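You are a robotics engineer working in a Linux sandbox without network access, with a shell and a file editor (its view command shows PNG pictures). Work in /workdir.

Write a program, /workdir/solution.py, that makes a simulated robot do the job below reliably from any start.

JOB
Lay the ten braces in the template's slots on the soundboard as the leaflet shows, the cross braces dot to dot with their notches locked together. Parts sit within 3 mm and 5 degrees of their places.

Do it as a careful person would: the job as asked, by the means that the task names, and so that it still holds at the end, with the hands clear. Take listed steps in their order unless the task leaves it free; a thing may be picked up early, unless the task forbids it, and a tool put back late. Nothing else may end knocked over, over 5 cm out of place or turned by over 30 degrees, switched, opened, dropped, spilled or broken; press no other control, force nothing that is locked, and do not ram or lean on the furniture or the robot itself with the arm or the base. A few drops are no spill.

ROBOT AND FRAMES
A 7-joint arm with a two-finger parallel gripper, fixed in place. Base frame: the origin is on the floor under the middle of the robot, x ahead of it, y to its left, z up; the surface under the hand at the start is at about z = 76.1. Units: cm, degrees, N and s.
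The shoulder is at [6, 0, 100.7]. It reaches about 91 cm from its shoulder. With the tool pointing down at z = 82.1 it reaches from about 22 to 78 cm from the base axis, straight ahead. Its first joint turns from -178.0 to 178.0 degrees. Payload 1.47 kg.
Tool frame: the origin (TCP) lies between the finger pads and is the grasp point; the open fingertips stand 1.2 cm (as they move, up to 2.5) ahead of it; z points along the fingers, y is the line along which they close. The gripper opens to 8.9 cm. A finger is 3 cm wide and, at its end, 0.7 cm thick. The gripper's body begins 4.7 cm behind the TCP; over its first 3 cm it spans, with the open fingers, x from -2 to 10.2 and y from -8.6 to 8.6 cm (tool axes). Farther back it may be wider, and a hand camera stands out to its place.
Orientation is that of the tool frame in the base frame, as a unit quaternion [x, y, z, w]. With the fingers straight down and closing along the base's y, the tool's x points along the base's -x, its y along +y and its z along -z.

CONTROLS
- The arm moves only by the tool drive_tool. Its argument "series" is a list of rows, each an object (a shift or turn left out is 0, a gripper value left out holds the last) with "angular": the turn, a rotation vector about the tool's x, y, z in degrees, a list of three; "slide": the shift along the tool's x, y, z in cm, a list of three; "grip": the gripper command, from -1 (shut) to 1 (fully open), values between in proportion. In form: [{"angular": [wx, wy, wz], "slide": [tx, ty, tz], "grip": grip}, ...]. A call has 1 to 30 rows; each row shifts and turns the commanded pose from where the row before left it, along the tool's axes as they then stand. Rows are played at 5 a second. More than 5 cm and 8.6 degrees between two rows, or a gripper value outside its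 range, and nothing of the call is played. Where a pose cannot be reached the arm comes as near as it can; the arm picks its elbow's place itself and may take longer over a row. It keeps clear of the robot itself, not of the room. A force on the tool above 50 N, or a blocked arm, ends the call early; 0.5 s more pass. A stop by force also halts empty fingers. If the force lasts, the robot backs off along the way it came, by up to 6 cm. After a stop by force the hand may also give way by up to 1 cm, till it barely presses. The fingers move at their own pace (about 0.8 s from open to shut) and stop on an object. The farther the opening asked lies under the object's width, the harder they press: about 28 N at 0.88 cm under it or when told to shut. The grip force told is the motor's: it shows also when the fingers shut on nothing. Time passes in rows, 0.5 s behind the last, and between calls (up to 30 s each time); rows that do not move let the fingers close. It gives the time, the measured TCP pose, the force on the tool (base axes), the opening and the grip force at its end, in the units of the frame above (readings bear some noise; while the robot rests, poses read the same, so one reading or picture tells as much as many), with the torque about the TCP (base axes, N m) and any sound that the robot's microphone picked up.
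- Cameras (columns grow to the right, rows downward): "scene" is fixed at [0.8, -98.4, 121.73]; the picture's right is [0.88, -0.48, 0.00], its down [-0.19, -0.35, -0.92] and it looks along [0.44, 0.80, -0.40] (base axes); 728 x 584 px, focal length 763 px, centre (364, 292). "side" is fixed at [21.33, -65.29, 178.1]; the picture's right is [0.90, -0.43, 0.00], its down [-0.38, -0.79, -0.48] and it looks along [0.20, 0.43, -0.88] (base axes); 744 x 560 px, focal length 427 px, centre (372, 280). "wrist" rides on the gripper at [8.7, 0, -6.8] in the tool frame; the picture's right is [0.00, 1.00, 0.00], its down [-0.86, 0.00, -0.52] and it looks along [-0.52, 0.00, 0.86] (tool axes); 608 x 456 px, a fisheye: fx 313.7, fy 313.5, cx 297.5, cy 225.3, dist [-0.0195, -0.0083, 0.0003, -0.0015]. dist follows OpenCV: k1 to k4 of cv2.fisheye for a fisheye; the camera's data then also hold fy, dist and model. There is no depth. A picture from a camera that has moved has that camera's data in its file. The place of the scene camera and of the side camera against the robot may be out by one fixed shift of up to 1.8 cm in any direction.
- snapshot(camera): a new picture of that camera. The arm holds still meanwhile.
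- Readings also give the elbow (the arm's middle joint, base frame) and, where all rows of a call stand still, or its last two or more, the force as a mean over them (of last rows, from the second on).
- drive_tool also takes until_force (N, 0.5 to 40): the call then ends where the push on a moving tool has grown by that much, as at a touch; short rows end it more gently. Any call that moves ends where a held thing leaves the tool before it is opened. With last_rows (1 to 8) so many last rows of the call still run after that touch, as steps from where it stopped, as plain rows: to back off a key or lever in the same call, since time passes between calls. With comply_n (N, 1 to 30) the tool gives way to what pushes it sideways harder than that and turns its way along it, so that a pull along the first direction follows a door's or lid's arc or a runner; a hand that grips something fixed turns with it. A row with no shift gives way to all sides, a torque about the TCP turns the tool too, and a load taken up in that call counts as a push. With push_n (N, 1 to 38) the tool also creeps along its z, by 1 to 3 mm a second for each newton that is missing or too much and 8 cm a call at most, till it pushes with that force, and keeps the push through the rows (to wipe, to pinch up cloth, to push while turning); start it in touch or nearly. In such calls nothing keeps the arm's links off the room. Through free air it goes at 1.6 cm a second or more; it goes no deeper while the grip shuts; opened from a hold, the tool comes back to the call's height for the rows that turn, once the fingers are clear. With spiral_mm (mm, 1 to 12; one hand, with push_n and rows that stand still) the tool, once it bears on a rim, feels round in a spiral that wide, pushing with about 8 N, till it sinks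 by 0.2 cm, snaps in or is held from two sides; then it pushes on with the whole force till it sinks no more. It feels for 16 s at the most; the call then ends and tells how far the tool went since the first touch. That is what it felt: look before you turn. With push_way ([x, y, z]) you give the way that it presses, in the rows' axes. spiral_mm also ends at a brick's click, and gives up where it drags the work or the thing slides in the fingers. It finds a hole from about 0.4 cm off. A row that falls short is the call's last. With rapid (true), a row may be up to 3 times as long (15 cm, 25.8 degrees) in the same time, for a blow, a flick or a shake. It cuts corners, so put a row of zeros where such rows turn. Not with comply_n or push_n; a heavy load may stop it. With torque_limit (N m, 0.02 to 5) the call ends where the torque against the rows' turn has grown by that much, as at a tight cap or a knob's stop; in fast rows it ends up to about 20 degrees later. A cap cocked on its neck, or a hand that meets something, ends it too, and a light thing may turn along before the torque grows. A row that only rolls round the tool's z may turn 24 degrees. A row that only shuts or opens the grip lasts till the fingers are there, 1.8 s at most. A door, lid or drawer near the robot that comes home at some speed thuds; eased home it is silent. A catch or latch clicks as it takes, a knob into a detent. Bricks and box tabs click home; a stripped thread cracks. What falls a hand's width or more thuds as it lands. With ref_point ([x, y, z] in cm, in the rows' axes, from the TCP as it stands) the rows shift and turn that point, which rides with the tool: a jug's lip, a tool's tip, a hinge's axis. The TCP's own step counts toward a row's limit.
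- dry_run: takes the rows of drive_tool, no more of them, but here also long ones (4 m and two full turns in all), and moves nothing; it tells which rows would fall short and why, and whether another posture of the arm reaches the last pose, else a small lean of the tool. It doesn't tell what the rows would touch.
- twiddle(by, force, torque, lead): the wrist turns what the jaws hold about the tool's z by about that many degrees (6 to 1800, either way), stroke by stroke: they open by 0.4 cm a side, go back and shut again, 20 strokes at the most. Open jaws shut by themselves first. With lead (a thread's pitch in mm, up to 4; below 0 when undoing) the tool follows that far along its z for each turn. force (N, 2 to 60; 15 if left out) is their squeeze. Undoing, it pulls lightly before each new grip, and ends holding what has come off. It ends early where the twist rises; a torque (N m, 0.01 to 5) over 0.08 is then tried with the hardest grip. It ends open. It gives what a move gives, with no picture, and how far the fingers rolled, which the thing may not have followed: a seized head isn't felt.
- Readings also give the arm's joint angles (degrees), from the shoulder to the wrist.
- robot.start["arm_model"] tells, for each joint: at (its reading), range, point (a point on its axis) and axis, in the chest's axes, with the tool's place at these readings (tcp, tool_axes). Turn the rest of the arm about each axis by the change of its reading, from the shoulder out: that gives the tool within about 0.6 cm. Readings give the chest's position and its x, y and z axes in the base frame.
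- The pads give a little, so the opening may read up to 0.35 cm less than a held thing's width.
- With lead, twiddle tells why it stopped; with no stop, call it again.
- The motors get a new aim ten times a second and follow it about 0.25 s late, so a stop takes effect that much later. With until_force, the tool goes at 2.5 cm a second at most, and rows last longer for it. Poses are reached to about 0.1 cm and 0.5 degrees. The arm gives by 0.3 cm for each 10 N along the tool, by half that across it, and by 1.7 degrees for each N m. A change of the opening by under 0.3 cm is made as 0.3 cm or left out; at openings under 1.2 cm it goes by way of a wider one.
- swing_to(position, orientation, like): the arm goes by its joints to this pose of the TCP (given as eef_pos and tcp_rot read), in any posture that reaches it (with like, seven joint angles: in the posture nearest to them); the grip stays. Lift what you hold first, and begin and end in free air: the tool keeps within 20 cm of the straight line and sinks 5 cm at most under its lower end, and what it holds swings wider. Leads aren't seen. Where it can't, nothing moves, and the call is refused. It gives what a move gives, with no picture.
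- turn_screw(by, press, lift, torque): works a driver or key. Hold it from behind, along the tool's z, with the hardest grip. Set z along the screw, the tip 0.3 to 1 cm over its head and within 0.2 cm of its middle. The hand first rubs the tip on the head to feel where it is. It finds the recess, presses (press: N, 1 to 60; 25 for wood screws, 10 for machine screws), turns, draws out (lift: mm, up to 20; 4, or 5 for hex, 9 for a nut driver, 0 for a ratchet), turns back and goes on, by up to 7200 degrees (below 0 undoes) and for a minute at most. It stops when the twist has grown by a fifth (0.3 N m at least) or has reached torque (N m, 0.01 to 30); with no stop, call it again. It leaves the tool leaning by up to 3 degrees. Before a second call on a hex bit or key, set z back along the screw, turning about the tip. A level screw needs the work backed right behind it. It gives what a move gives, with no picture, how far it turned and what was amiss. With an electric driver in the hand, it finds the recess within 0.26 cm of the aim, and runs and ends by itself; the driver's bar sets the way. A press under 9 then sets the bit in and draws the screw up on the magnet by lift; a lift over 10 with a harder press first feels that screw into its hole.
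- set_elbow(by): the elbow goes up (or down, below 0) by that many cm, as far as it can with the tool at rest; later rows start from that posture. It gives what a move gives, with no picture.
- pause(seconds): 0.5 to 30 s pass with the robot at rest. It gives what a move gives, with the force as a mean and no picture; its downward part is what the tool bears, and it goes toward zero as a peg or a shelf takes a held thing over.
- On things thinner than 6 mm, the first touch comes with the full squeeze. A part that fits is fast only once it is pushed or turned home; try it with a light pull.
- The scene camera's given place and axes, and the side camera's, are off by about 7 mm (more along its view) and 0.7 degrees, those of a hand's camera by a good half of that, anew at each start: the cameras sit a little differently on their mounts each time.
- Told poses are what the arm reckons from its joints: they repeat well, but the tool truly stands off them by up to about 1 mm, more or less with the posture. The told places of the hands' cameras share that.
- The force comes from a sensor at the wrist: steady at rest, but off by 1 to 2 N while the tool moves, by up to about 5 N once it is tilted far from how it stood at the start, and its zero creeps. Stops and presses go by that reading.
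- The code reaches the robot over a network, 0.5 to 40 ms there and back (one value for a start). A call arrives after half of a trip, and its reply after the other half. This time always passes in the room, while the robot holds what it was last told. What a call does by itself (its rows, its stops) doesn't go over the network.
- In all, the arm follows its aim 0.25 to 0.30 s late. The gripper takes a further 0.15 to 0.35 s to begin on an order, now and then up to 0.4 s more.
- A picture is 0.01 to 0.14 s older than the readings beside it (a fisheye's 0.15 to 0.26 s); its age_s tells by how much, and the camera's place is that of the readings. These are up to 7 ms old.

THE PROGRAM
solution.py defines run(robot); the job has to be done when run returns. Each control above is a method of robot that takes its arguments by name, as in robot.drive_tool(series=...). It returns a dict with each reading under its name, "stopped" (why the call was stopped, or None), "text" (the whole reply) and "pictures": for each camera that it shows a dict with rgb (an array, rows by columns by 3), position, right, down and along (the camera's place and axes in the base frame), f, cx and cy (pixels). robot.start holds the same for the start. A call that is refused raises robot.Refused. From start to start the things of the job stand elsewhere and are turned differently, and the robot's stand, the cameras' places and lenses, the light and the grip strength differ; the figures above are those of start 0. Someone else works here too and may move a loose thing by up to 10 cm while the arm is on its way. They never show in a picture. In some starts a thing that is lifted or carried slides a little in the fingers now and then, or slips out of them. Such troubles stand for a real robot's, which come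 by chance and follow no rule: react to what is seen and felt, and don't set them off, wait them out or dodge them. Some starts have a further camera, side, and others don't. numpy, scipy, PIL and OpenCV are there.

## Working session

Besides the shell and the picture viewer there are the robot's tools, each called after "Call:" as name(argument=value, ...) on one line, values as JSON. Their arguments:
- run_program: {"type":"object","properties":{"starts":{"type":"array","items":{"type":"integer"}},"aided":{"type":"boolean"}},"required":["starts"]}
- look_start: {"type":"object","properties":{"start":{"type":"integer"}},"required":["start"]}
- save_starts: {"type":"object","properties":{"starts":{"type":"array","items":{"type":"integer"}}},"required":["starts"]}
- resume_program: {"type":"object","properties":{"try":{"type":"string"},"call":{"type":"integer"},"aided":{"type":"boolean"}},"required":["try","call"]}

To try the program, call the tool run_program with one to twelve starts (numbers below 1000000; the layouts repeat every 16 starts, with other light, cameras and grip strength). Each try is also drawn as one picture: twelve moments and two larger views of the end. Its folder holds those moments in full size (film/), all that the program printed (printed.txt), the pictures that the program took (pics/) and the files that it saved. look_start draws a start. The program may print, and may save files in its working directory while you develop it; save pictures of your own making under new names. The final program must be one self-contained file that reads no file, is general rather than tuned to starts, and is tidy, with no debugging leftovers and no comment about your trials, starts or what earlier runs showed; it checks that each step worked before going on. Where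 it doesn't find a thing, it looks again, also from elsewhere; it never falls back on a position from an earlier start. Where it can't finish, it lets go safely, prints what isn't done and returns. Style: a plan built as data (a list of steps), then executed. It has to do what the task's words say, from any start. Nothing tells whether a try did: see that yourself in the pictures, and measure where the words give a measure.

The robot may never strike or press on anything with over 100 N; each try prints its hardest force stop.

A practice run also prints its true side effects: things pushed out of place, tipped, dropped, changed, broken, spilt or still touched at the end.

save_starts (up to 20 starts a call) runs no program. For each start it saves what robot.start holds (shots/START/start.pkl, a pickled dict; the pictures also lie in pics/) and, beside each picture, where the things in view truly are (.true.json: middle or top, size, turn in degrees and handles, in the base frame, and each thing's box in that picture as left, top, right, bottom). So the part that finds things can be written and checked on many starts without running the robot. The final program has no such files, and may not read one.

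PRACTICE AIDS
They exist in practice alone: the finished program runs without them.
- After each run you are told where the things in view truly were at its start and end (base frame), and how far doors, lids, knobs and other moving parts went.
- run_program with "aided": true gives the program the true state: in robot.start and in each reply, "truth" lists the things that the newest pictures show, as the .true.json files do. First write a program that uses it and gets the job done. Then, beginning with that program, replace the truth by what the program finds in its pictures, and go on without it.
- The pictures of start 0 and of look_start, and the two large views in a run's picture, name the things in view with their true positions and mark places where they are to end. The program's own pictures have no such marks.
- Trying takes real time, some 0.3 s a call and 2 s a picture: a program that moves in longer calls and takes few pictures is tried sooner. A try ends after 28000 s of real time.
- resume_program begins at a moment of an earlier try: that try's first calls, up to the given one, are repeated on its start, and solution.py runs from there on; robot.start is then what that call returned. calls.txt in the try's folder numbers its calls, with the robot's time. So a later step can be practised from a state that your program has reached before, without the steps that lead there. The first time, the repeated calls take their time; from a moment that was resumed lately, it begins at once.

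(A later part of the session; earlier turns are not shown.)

View /tmp/a.png

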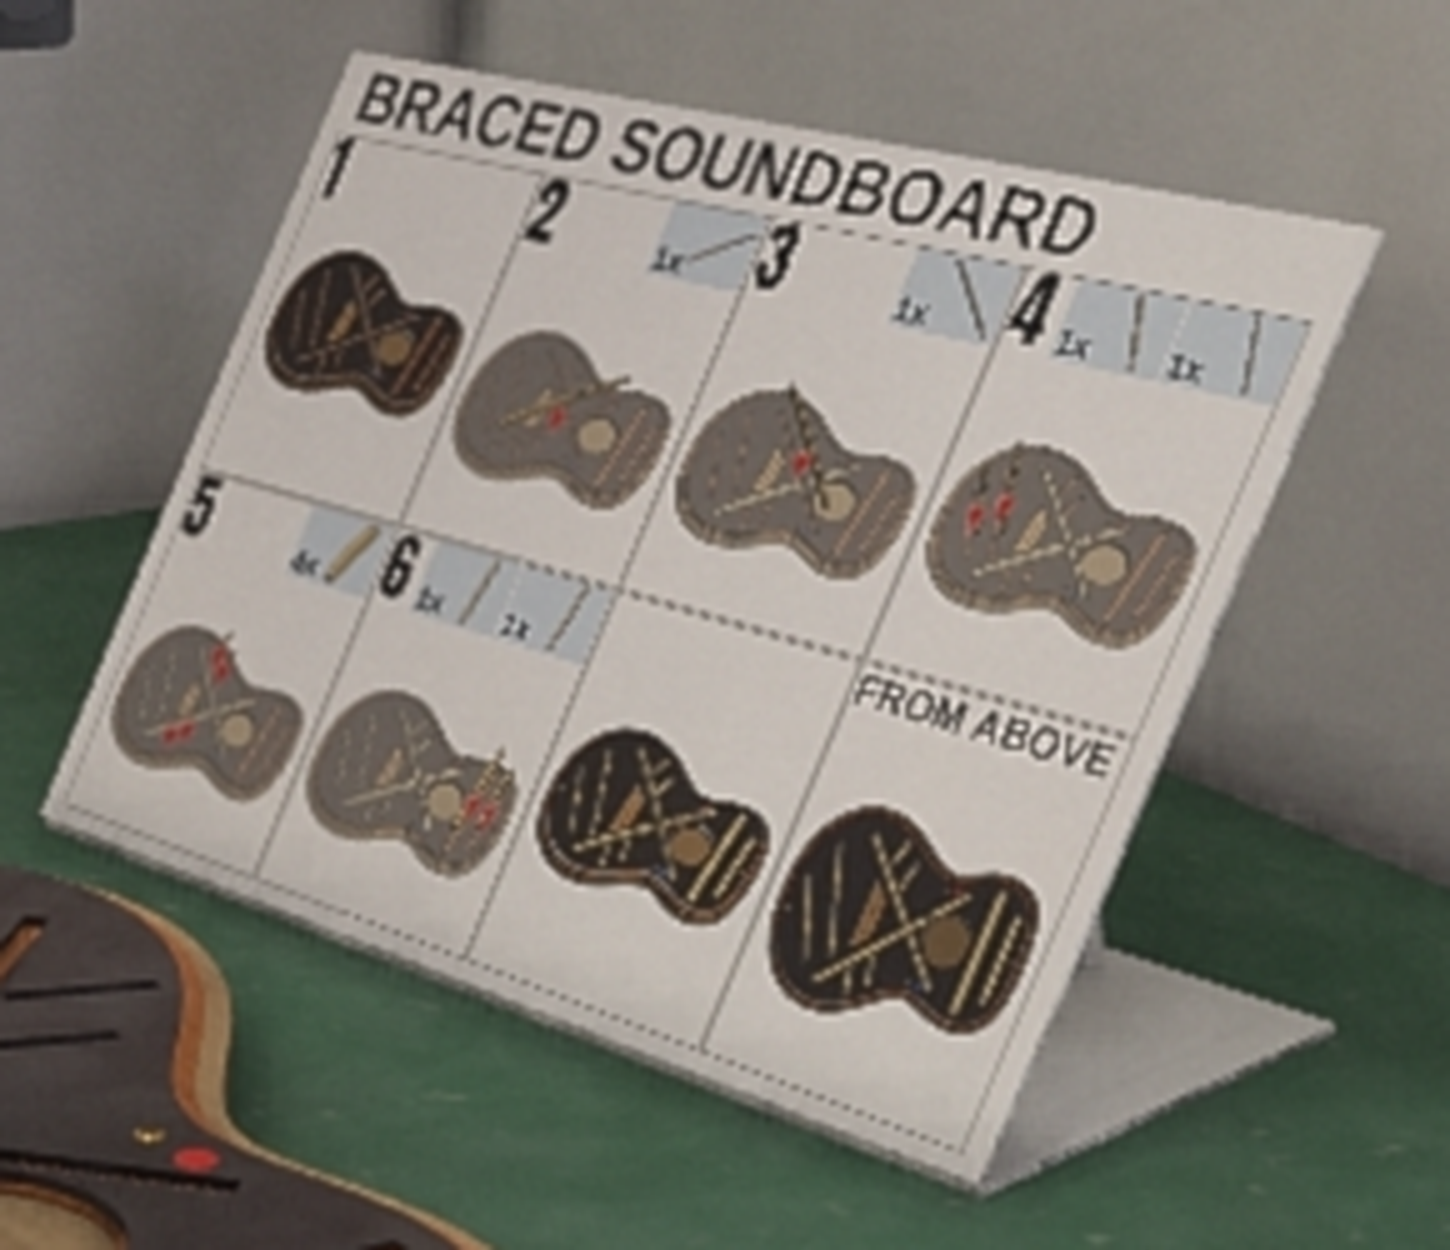

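View /tmp/b.png

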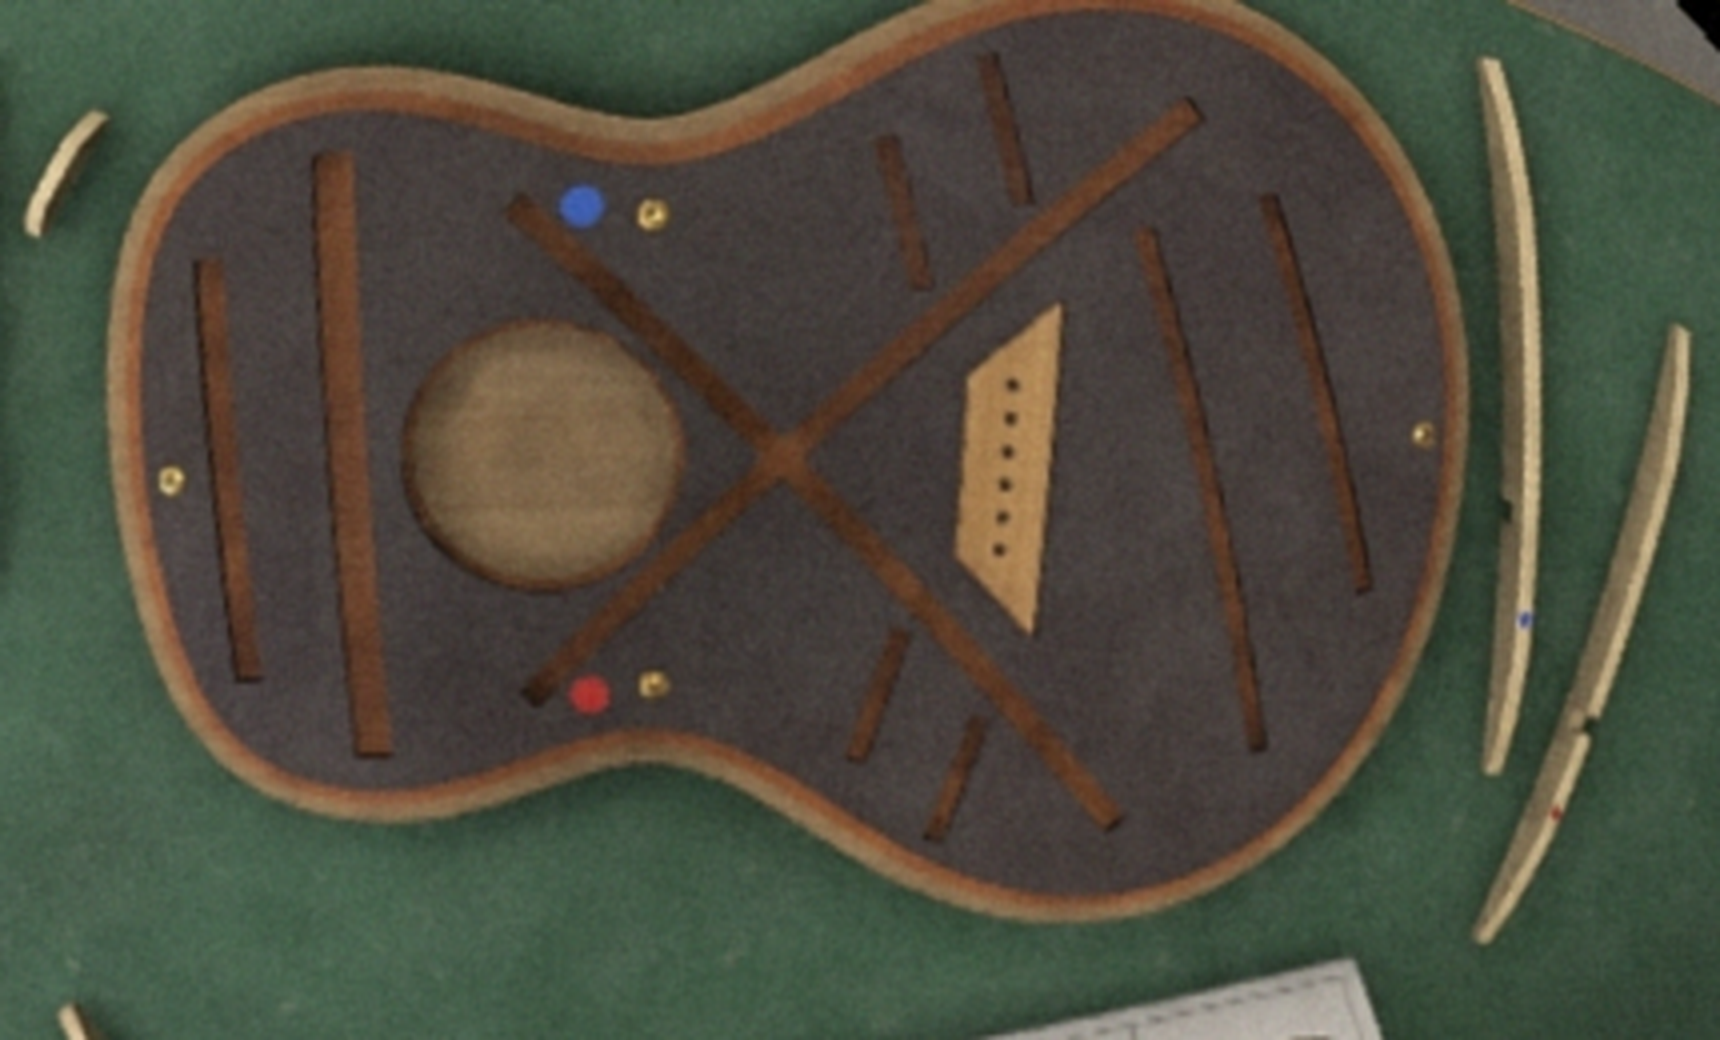

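View /tmp/m_wrist.png

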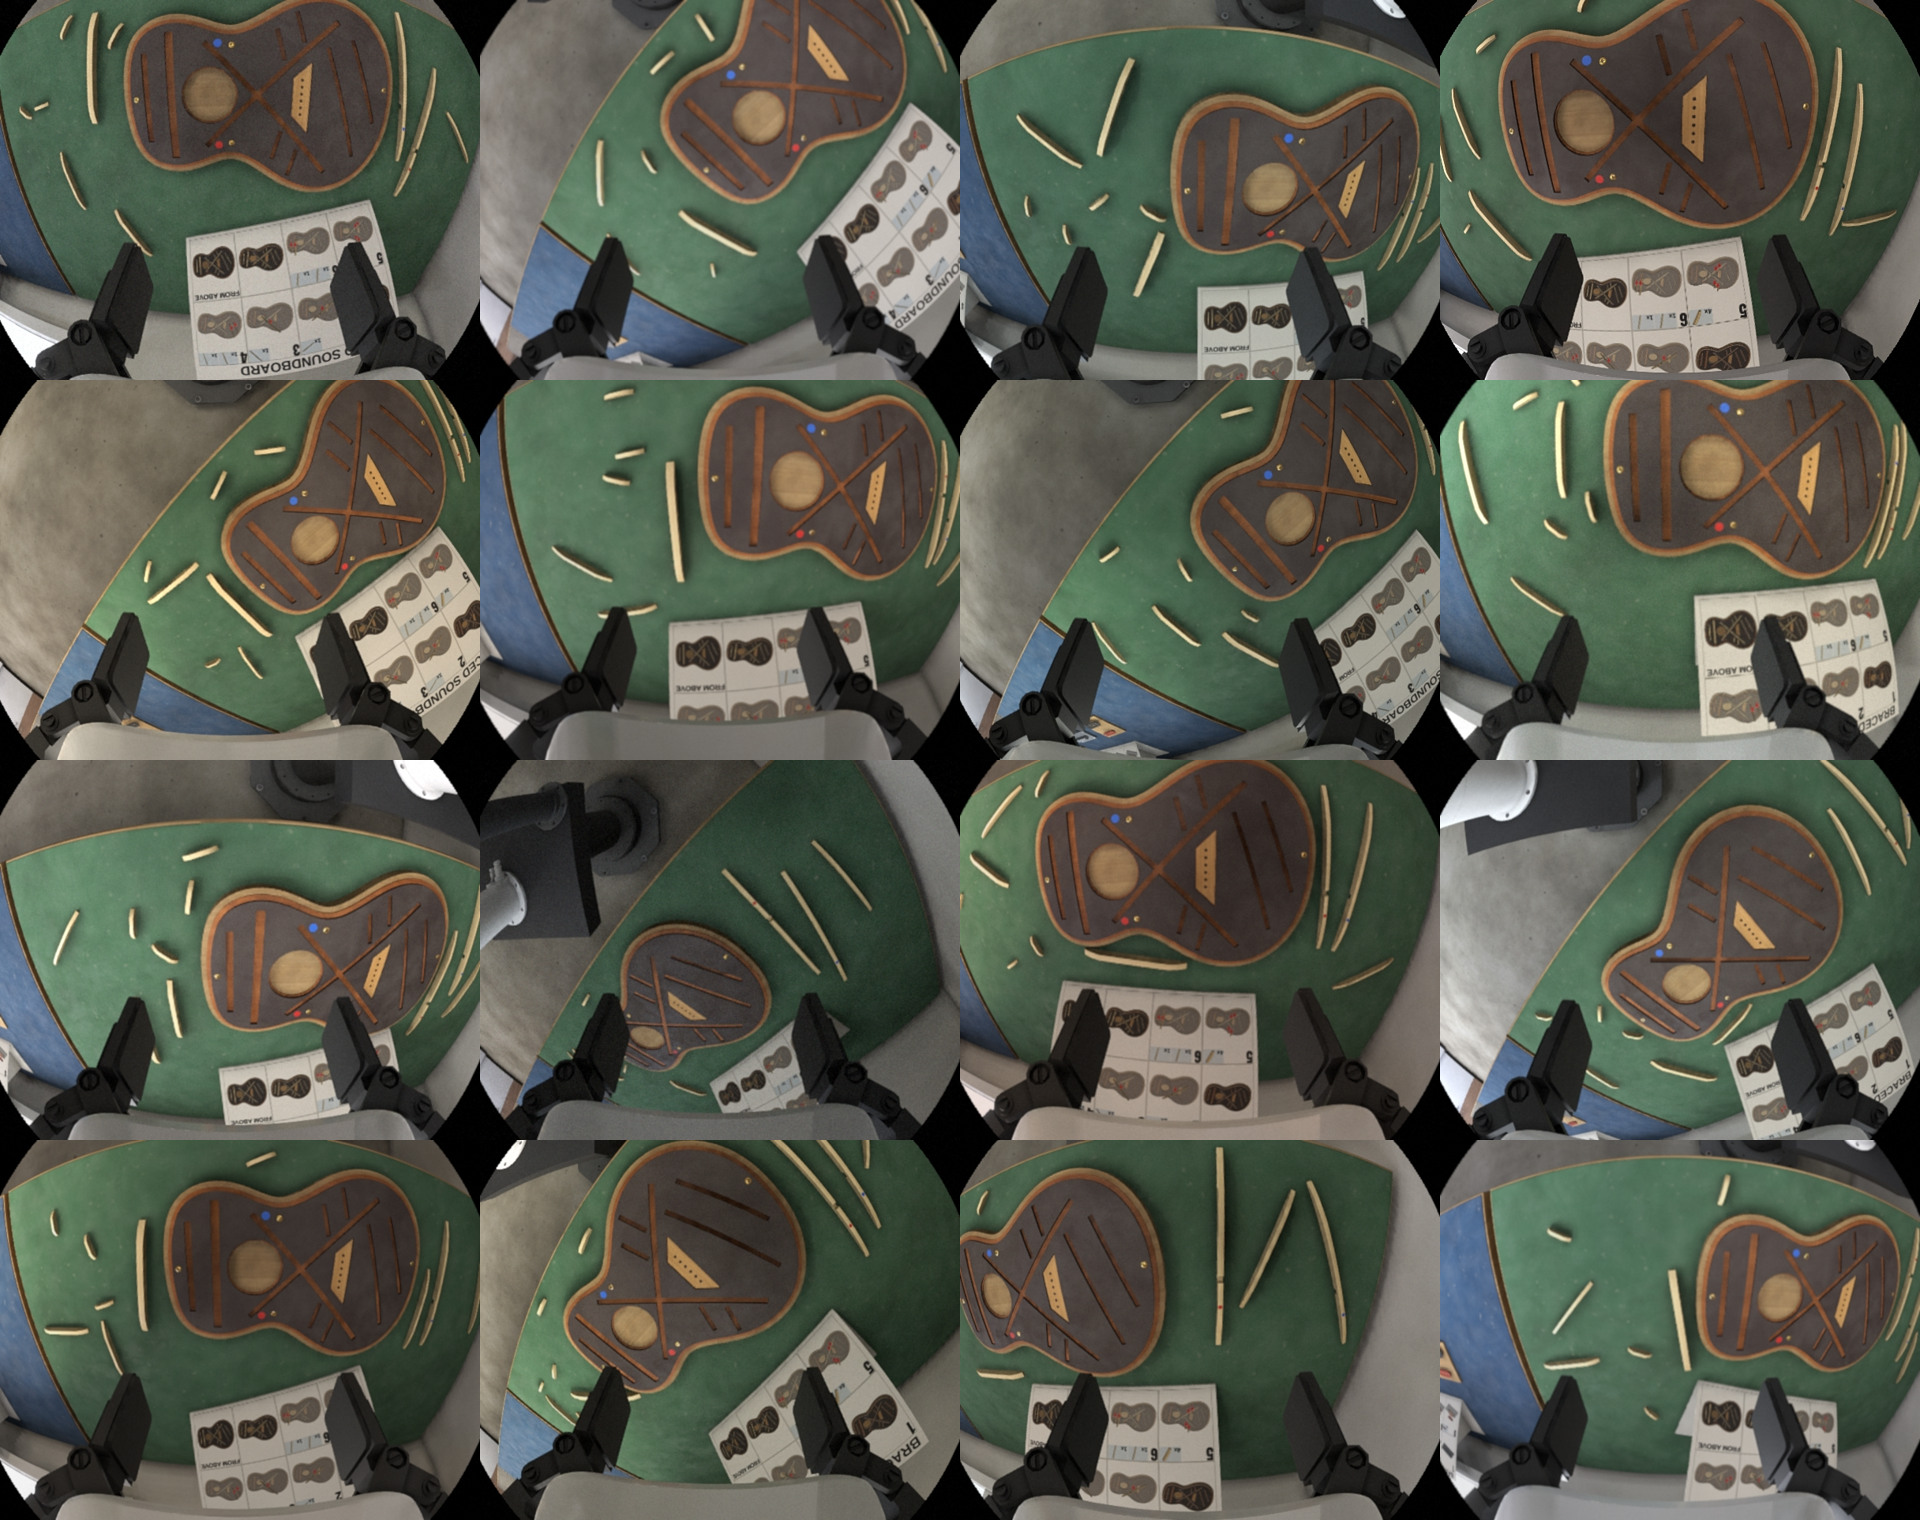

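View /tmp/m_scene.png

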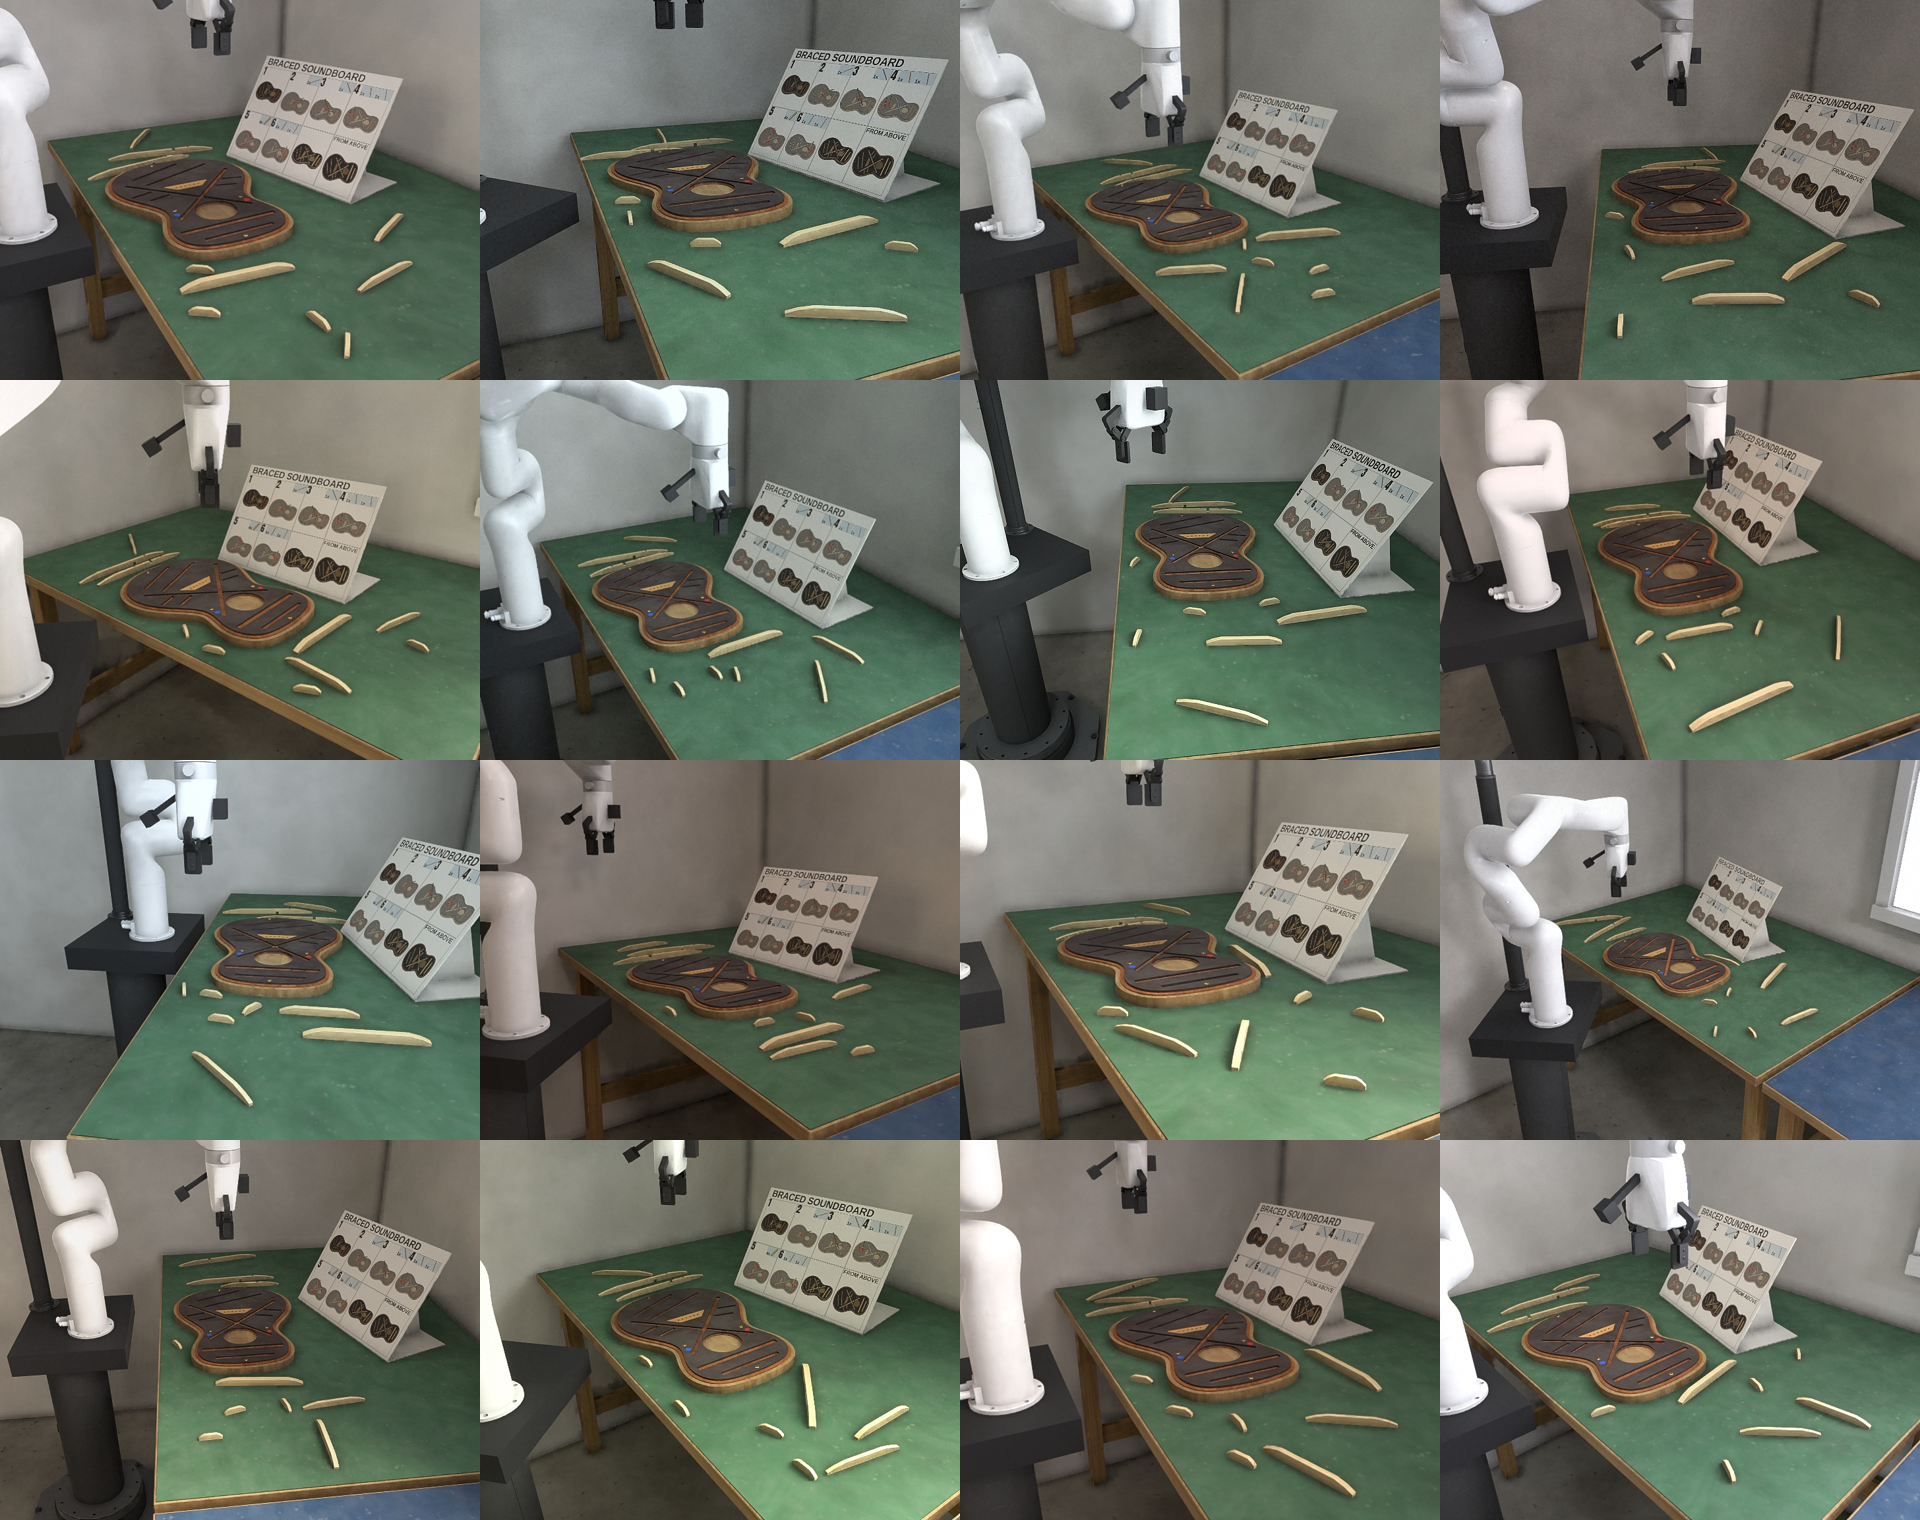

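```bash
cd /workdir; python3 -c "
import pickle,json,numpy as np
for i in range(16):
    d=pickle.load(open(f'shots/{i}/start.pkl','rb'))
    w=d['pictures']['wrist']
    print('==',i,d['eef_pos'],d['tcp_rot'],d['joint angles'],d['chest position'],d['text'].split('chest axes')[0][-1:], list(d['pictures']), w['f'],w['cx'],w['cy'],w['rgb'].shape, d['finger_gap'])
    T={}
    for c in d['pictures']:
        for t in json.load(open(f'shots/{i}/pics/000_{c}.true.json'))['things']:
            T[(t['name'],tuple(t['centre']))]=t
    print('  '+'; '.join(f\"{t['name'][:6]} {t['centre'][0]},{t['centre'][1]} r{np.hypot(*t['centre'][:2]):.0f} y{t['yaw']:.0f}\" for t in T.values()))
    print('  ', sorted(set((t['name'][:6],tuple(t['size']),tuple(t['foot_top_z'])) for t in T.values())) if i<3 else [t['foot_top_z'] for t in T.values()][0])
"
```

```text
== 0 [42.73, -9.58, 109.18] [0.0, 1.0, 0.0, 0.001] [-34.9, -20.1, 16.5, 115.6, 5.7, 83.6, 160.0] [0.02, 0.01, 100.7] 
 ['scene', 'wrist', 'side'] 313.7 297.5 225.3 (456, 608, 3) 8.88
  red-do 46.1,29.1 r55 y-7; blue-d 37.8,22.1 r44 y10; long t 45.5,45.5 r64 y54; short  57.5,-46.6 r74 y-170; wide t 35.1,-35.6 r50 y-7; narrow 70.9,-33.5 r78 y26; finger 40.3,-56.9 r70 y50; finger 25.9,-41.3 r49 y145; finger 39.9,-50.9 r65 y95; finger 30.3,-30.3 r43 y-36; leafle 75.8,1.8 r76 y-77
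   [('blue-d', (29.5, 0.8, 1.6), (74.0, 75.6)), ('finger', (4.8, 0.7, 1.4), (74.0, 75.3)), ('leafle', (42.0, 19.3, 26.5), (74.0, 100.5)), ('long t', (19.1, 0.7, 1.4), (74.0, 75.4)), ('narrow', (14.4, 0.9, 1.5), (74.0, 75.5)), ('red-do', (29.5, 0.8, 1.6), (74.0, 75.6)), ('short ', (14.4, 0.7, 1.4), (74.0, 75.4)), ('wide t', (20.4, 1.2, 1.7), (74.0, 75.7))]
== 1 [40.42, 23.13, 107.68] [-0.001, 1.0, -0.001, 0.0] [49.3, -12.8, -13.6, 112.0, -3.1, 80.5, -143.5] [0.02, -0.01, 100.7] 
 ['scene', 'wrist', 'side'] 313.7 297.5 225.3 (456, 608, 3) 8.89
  red-do 12.0,51.3 r53 y40; blue-d 17.6,64.5 r67 y48; long t 6.1,71.6 r72 y-51; short  74.6,0.1 r75 y-159; wide t 67.6,23.9 r72 y54; narrow 53.2,0.0 r53 y-13; finger 78.7,22.2 r82 y8; finger 28.8,21.5 r36 y31; finger 50.8,10.7 r52 y-155; finger 34.0,14.6 r37 y-51
   [('blue-d', (29.5, 0.8, 1.6), (74.0, 75.6)), ('finger', (4.8, 0.7, 1.4), (74.0, 75.3)), ('long t', (19.1, 0.7, 1.4), (74.0, 75.4)), ('narrow', (14.4, 0.9, 1.5), (74.0, 75.5)), ('red-do', (29.5, 0.8, 1.6), (74.0, 75.6)), ('short ', (14.4, 0.7, 1.4), (74.0, 75.4)), ('wide t', (20.4, 1.2, 1.7), (74.0, 75.7))]
== 2 [31.12, -30.13, 100.66] [0.001, 1.0, 0.0, 0.0] [-49.4, -16.3, -0.7, 127.1, -0.2, 69.1, 130.1] [0.02, -0.01, 100.7] 
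 ['scene', 'wrist', 'side'] 313.7 297.5 225.3 (456, 608, 3) 8.88
  red-do 50.6,24.1 r56 y-171; blue-d 52.1,17.7 r55 y-175; long t 52.2,38.8 r65 y135; short  34.0,-53.6 r63 y50; wide t 60.4,-40.0 r72 y157; narrow 30.4,-41.5 r51 y154; finger 46.9,-37.1 r60 y56; finger 44.9,-46.4 r65 y-56; finger 46.4,-62.6 r78 y165; finger 52.5,-55.2 r76 y-3
   [('blue-d', (29.5, 0.8, 1.6), (74.0, 75.6)), ('finger', (4.8, 0.7, 1.4), (74.0, 75.3)), ('long t', (19.1, 0.7, 1.4), (74.0, 75.4)), ('narrow', (14.4, 0.9, 1.5), (74.0, 75.5)), ('red-do', (29.5, 0.8, 1.6), (74.0, 75.6)), ('short ', (14.4, 0.7, 1.4), (74.0, 75.4)), ('wide t', (20.4, 1.2, 1.7), (74.0, 75.7))]
== 3 [45.91, 7.98, 100.25] [0.0, 1.0, 0.0, 0.0] [90.8, -38.7, -63.4, 122.7, -34.7, 79.3, -139.1] [0.01, -0.01, 100.69] 
 ['scene', 'wrist', 'side'] 313.7 297.5 225.3 (456, 608, 3) 8.9
  red-do 49.1,32.2 r59 y-1; blue-d 53.4,39.3 r66 y6; long t 64.5,52.6 r83 y96; short  44.4,-29.8 r53 y-164; wide t 66.7,-29.5 r73 y-147; narrow 48.6,-39.9 r63 y-7; finger 29.8,-3.0 r30 y-31; finger 32.4,-21.3 r39 y107; finger 68.3,-42.4 r80 y124; finger 30.3,-43.4 r53 y87; leafle 80.3,1.4 r80 y-79
   [74.0, 75.6]
== 4 [41.32, 8.88, 105.9] [-0.001, 1.0, 0.0, 0.0] [86.3, -43.5, -50.5, 121.6, -32.1, 89.6, -134.9] [-0.01, -0.0, 100.69] 
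 ['scene', 'wrist', 'side'] 313.7 297.5 225.3 (456, 608, 3) 8.88
  red-do 24.0,50.3 r56 y45; blue-d 19.1,51.8 r55 y45; long t 19.3,70.9 r73 y-79; short  83.2,13.4 r84 y-153; wide t 65.4,10.8 r66 y40; narrow 59.8,-3.3 r60 y-51; finger 36.0,14.5 r39 y-80; finger 56.9,-7.6 r57 y159; finger 41.6,6.6 r42 y153; finger 82.6,3.6 r83 y-55
   [74.0, 75.6]
== 5 [43.3, -31.27, 103.93] [0.0, 1.0, 0.0, 0.0] [-36.9, 1.4, -3.1, 103.4, 0.1, 75.2, 140.0] [0.0, -0.0, 100.72] 
 ['scene', 'wrist', 'side'] 313.7 297.5 225.3 (456, 608, 3) 8.88
  red-do 42.1,18.2 r46 y-172; blue-d 41.0,24.1 r48 y-3; long t 54.3,35.0 r65 y-36; short  56.1,-57.4 r80 y-120; wide t 49.5,-37.8 r62 y2; narrow 66.9,-49.8 r83 y103; finger 37.6,-44.4 r58 y-84; finger 28.2,-45.8 r54 y-88; finger 41.4,-47.1 r63 y72; finger 25.2,-38.8 r46 y77; leafle 76.8,-18.8 r79 y-84
   [74.0, 75.6]
== 6 [41.73, 17.95, 105.42] [-0.002, 1.0, 0.0, 0.0] [72.0, -20.5, -38.3, 118.2, -12.8, 78.4, -142.0] [-0.0, -0.0, 100.69] 
 ['scene', 'wrist', 'side'] 313.7 297.5 225.3 (456, 608, 3) 8.88
  red-do 21.6,62.7 r66 y40; blue-d 16.6,67.0 r69 y-133; long t 4.9,73.1 r73 y-72; short  76.1,-2.0 r76 y-159; wide t 78.0,32.3 r84 y-128; narrow 69.9,14.5 r71 y41; finger 31.0,24.3 r39 y-72; finger 56.5,16.4 r59 y-153; finger 53.3,2.8 r53 y-59; finger 67.0,29.5 r73 y-123
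   [74.0, 75.6]
== 7 [45.38, -9.25, 102.15] [0.0, 1.0, 0.0, 0.0] [-99.0, -47.3, 62.5, 119.6, 40.7, 87.7, 131.5] [-0.01, -0.0, 100.69] 
 ['scene', 'wrist', 'side'] 313.7 297.5 225.3 (456, 608, 3) 8.89
  red-do 40.5,35.0 r54 y0; blue-d 42.6,31.8 r53 y178; long t 40.9,44.4 r60 y170; short  64.0,-36.8 r74 y-128; wide t 37.9,-46.3 r60 y-172; narrow 38.1,-25.8 r46 y-4; finger 29.1,-31.9 r43 y-78; finger 50.2,-28.8 r58 y-132; finger 47.1,-21.8 r52 y9; finger 26.8,-23.8 r36 y31; leafle 71.1,16.0 r73 y-86
   [74.0, 75.6]
== 8 [27.36, -28.5, 99.65] [0.0, 1.0, 0.0, 0.0] [-52.9, -23.1, -0.2, 134.7, -0.1, 68.5, 126.9] [-0.0, -0.0, 100.69] 
 ['scene', 'wrist', 'side'] 313.7 297.5 225.3 (456, 608, 3) 8.88
  red-do 48.6,17.3 r52 y-2; blue-d 36.8,25.2 r45 y7; long t 50.6,33.1 r60 y157; short  36.4,-59.5 r70 y-45; wide t 58.4,-47.1 r75 y0; narrow 51.2,-39.8 r65 y-1; finger 24.2,-33.2 r41 y105; finger 30.1,-35.0 r46 y168; finger 38.9,-39.7 r56 y-127; finger 33.8,-44.2 r56 y-9
   [74.0, 75.6]
== 9 [3.34, 46.97, 107.23] [-0.001, 1.0, 0.0, 0.0] [92.8, -1.7, 0.4, 101.6, 0.0, 80.2, -86.8] [0.02, -0.01, 100.69] 
 ['scene', 'wrist', 'side'] 313.7 297.5 225.3 (456, 608, 3) 8.89
  red-do 14.8,59.3 r61 y-134; blue-d 15.8,68.1 r70 y40; long t 4.6,71.4 r72 y-127; short  62.7,2.1 r63 y41; wide t 62.0,8.2 r63 y46; narrow 71.1,38.2 r81 y53; finger 61.3,18.3 r64 y-23; finger 32.9,15.2 r36 y139; finger 53.7,13.5 r55 y41; finger 72.8,3.9 r73 y35
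   [74.0, 75.6]
== 10 [45.89, -5.94, 106.08] [0.0, 1.0, -0.001, -0.001] [-95.4, -46.4, 59.7, 113.8, 38.7, 93.1, 136.9] [0.01, -0.02, 100.68] 
 ['scene', 'wrist', 'side'] 313.7 297.5 225.3 (456, 608, 3) 8.88
  red-do 46.4,16.8 r49 y7; blue-d 47.0,24.1 r53 y-6; long t 67.7,34.6 r76 y112; short  32.3,-43.0 r54 y-63; wide t 63.0,-17.6 r65 y81; narrow 42.6,-49.0 r65 y53; finger 47.9,-63.5 r80 y137; finger 60.3,-39.6 r72 y21; finger 30.1,-31.6 r44 y-35; finger 64.9,-49.8 r82 y-66; leafle 79.7,-15.0 r81 y-94
   [74.0, 75.6]
== 11 [22.62, 28.5, 105.15] [-0.001, 1.0, 0.0, 0.0] [60.2, -29.2, -0.3, 130.3, -0.1, 78.9, -120.2] [0.02, -0.0, 100.7] 
 ['scene', 'wrist', 'side'] 313.7 297.5 225.3 (456, 608, 3) 8.88
  red-do 10.0,64.5 r65 y63; blue-d -0.5,72.2 r72 y23; long t 18.1,59.9 r63 y46; short  55.8,40.5 r69 y151; wide t 73.7,30.7 r80 y-116; narrow 79.4,5.5 r80 y38; finger 54.8,-4.2 r55 y-95; finger 58.6,18.1 r61 y77; finger 64.9,-3.7 r65 y118; finger 52.5,11.4 r54 y-9
   [74.0, 75.6]
== 12 [42.77, -16.97, 107.29] [-0.001, 1.0, -0.002, 0.0] [-42.0, -15.0, 15.0, 114.6, 3.8, 79.9, 151.7] [0.01, 0.0, 100.71] 
 ['scene', 'wrist', 'side'] 313.7 297.5 225.3 (456, 608, 3) 8.88
  red-do 45.6,47.3 r66 y-166; blue-d 48.2,28.0 r56 y4; long t 54.1,23.3 r59 y-2; short  63.7,-43.7 r77 y6; wide t 48.6,-33.6 r59 y-7; narrow 58.8,-56.1 r81 y-90; finger 41.9,-43.6 r60 y-164; finger 29.9,-13.2 r33 y115; finger 36.1,-51.7 r63 y-178; finger 53.1,-43.0 r68 y-77
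   [74.0, 75.6]
== 13 [32.6, 40.88, 105.5] [-0.001, 1.0, 0.0, 0.0] [56.0, 1.6, 1.0, 100.6, -0.1, 77.8, -123.1] [-0.01, 0.01, 100.71] 
 ['scene', 'wrist', 'side'] 313.7 297.5 225.3 (456, 608, 3) 8.87
  red-do 22.8,57.9 r62 y49; blue-d 17.0,60.0 r62 y47; long t 7.7,65.5 r66 y-173; short  74.7,-2.8 r75 y-146; wide t 65.6,13.8 r67 y-85; narrow 78.9,7.3 r79 y-134; finger 65.5,-6.8 r66 y-42; finger 42.5,4.5 r43 y136; finger 30.7,18.7 r36 y145; finger 59.5,1.2 r60 y156; leafle 65.9,59.4 r89 y-34
   [74.0, 75.6]
== 14 [41.88, 33.15, 102.19] [0.0, 1.0, 0.0, 0.0] [40.9, 2.0, 1.9, 105.6, -0.1, 72.5, -137.2] [0.01, -0.01, 100.7] 
 ['scene', 'wrist', 'side'] 313.7 297.5 225.3 (456, 608, 3) 8.89
  red-do 42.9,36.8 r57 y1; blue-d 44.7,55.9 r72 y26; long t 42.0,43.7 r61 y-21; short  55.2,-33.1 r64 y-33; wide t 66.7,-16.8 r69 y-86; narrow 41.4,-39.7 r57 y-70; finger 31.4,-18.4 r36 y135; finger 38.6,-25.5 r46 y91; finger 29.4,-4.7 r30 y-44; finger 34.4,-34.0 r48 y116; leafle 77.1,16.6 r79 y-87
   [74.0, 75.6]
== 15 [34.02, -32.55, 106.02] [0.0, 1.0, 0.0, 0.0] [-48.7, -9.7, -0.5, 112.1, -0.1, 77.7, 130.8] [-0.0, 0.0, 100.7] 
 ['scene', 'wrist', 'side'] 313.7 297.5 225.3 (456, 608, 3) 8.88
  red-do 36.9,23.7 r44 y177; blue-d 44.2,33.4 r55 y1; long t 58.7,40.4 r71 y6; short  44.8,-52.0 r69 y-46; wide t 48.0,-31.3 r57 y9; narrow 57.0,-55.1 r79 y-80; finger 71.2,-37.9 r81 y-140; finger 31.1,-52.0 r61 y62; finger 53.7,-39.3 r67 y72; finger 25.1,-25.1 r35 y-14
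   [74.0, 75.6]
```

Call:
look_start(start=10)

```text
time_s: 0.0
eef_pos: [45.89, -5.94, 106.08]
tcp_rot: [0.0, 1.0, -0.001, -0.001]
ft_force: [0.0, 0.0, 0.0]
wrist_torque: [0.0, 0.0, 0.0]
finger_gap: 8.88
finger_force: 0.0
joint angles: [-95.4, -46.4, 59.7, 113.8, 38.7, 93.1, 136.9]
elbow: [12.3, 18.9, 122.8]
chest position: [0.01, -0.02, 100.68]
chest axes: [[1.0, -0.0002, 0.0], [0.0002, 1.0, 0.0], [0.0, 0.0, 1.0]]
pictures: runs/002_start10/pics/000_scene.png, runs/002_start10/pics/000_wrist.png, runs/002_start10/pics/000_side.png
```

View /workdir/runs/002_start10/pics/000_side.png

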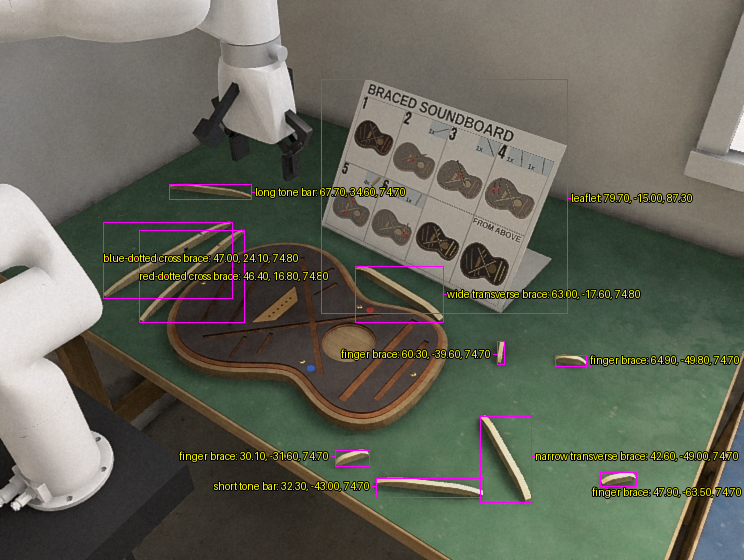

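```bash
cd /workdir; python3 -c "
from PIL import Image
W=Image.new('RGB',(4*496,4*373))
for i in range(16):
    W.paste(Image.open(f'shots/{i}/pics/000_side.png').resize((496,373)),((i%4)*496,(i//4)*373))
W.save(f'/tmp/m_side.png')
import pickle,numpy as np
from scipy.spatial.transform import Rotation as R
for i in range(16):
    d=pickle.load(open(f'shots/{i}/start.pkl','rb'))
    w=d['pictures']['wrist']
    Rt=R.from_quat(d['tcp_rot']).as_matrix()
    print(i,np.round(Rt.T@(w['position']-d['eef_pos']),2),np.round(Rt.T@w['right'],3),np.round(Rt.T@w['along'],3),w['dist'],w['fy'], d['pictures']['scene']['position'],d['pictures']['side']['position'])
"; ls runs/*
```

```text
0 [ 8.66  0.05 -6.75] [-0.002  1.     0.001] [-0.515 -0.002  0.857] [-0.0195 -0.0083  0.0003 -0.0015] 313.5 [  0.8  -98.4  121.73] [ 21.33 -65.29 178.1 ]
1 [ 8.64 -0.02 -6.77] [ 0.     1.    -0.001] [-0.517  0.001  0.856] [-0.0195 -0.0083  0.0003 -0.0015] 313.5 [ 82.77 -52.81 109.72] [ 139.29 -129.84  207.52]
2 [ 8.7  -0.01 -6.76] [0.001 1.    0.001] [-0.516 -0.     0.856] [-0.0195 -0.0083  0.0003 -0.0015] 313.5 [ -18.96 -123.62  126.72] [ 88.73 -61.6  164.19]
3 [ 8.65 -0.02 -6.73] [ 0.002  1.    -0.   ] [-0.517  0.001  0.856] [-0.0195 -0.0083  0.0003 -0.0015] 313.5 [ 30.36 -94.59 112.61] [ 49.86 -62.61 169.71]
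4 [ 8.69 -0.03 -6.78] [0.001 1.    0.002] [-0.517 -0.001  0.856] [-0.0195 -0.0083  0.0003 -0.0015] 313.5 [ 37.27 -68.91 126.15] [ 33.71 -54.89 201.24]
5 [ 8.56 -0.02 -6.62] [0. 1. 0.] [-0.518  0.     0.856] [-0.0195 -0.0083  0.0003 -0.0015] 313.5 [  -7.2  -127.63  143.45] [ -32.73 -128.92  200.37]
6 [ 8.64  0.03 -6.74] [-0.     1.    -0.002] [-0.518  0.001  0.856] [-0.0195 -0.0083  0.0003 -0.0015] 313.5 [ 99.46 -39.72 124.27] [ 83.66 -73.36 225.18]
7 [ 8.66  0.01 -6.74] [ 0.001  1.    -0.001] [-0.518  0.002  0.856] [-0.0195 -0.0083  0.0003 -0.0015] 313.5 [ 12.88 -87.79 130.8 ] [ -55.64 -118.63  179.24]
8 [ 8.69 -0.01 -6.74] [-0.002  1.    -0.   ] [-0.516 -0.001  0.856] [-0.0195 -0.0083  0.0003 -0.0015] 313.5 [  46.11 -107.36  113.91] [ 30.14 -76.43 166.01]
9 [ 8.69  0.01 -6.75] [0.    1.    0.002] [-0.518 -0.002  0.855] [-0.0195 -0.0083  0.0003 -0.0015] 313.5 [ 68.43 -86.48 115.28] [ 81.83 -30.68 142.3 ]
10 [ 8.63 -0.02 -6.75] [ 0.001  1.    -0.   ] [-0.518  0.001  0.855] [-0.0195 -0.0083  0.0003 -0.0015] 313.5 [   8.95 -104.58  107.9 ] [-12.9  -66.3  154.32]
11 [ 8.69 -0.   -6.72] [ 0.     1.    -0.001] [-0.517  0.001  0.856] [-0.0195 -0.0083  0.0003 -0.0015] 313.5 [  54.13 -127.99  162.34] [  63.75 -154.52  216.49]
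12 [ 8.66  0.01 -6.77] [ 0.001  1.    -0.001] [-0.516  0.001  0.856] [-0.0195 -0.0083  0.0003 -0.0015] 313.5 [  32.57 -134.68  144.23] [   2.22 -138.91  203.99]
13 [ 8.64 -0.03 -6.71] [-0.002  1.    -0.002] [-0.518  0.     0.856] [-0.0195 -0.0083  0.0003 -0.0015] 313.5 [ 61.99 -61.78 129.71] [129.39 -95.61 177.72]
14 [ 8.66 -0.04 -6.77] [ 0.     1.    -0.002] [-0.518  0.001  0.855] [-0.0195 -0.0083  0.0003 -0.0015] 313.5 [  5.05 -83.46 117.3 ] [ 21.02 -52.31 170.68]
15 [ 8.69 -0.01 -6.74] [ 0.002  1.    -0.003] [-0.517  0.004  0.856] [-0.0195 -0.0083  0.0003 -0.0015] 313.5 [-10.84 -86.32 127.9 ] [-55.63 -65.73 167.13]
pics
```

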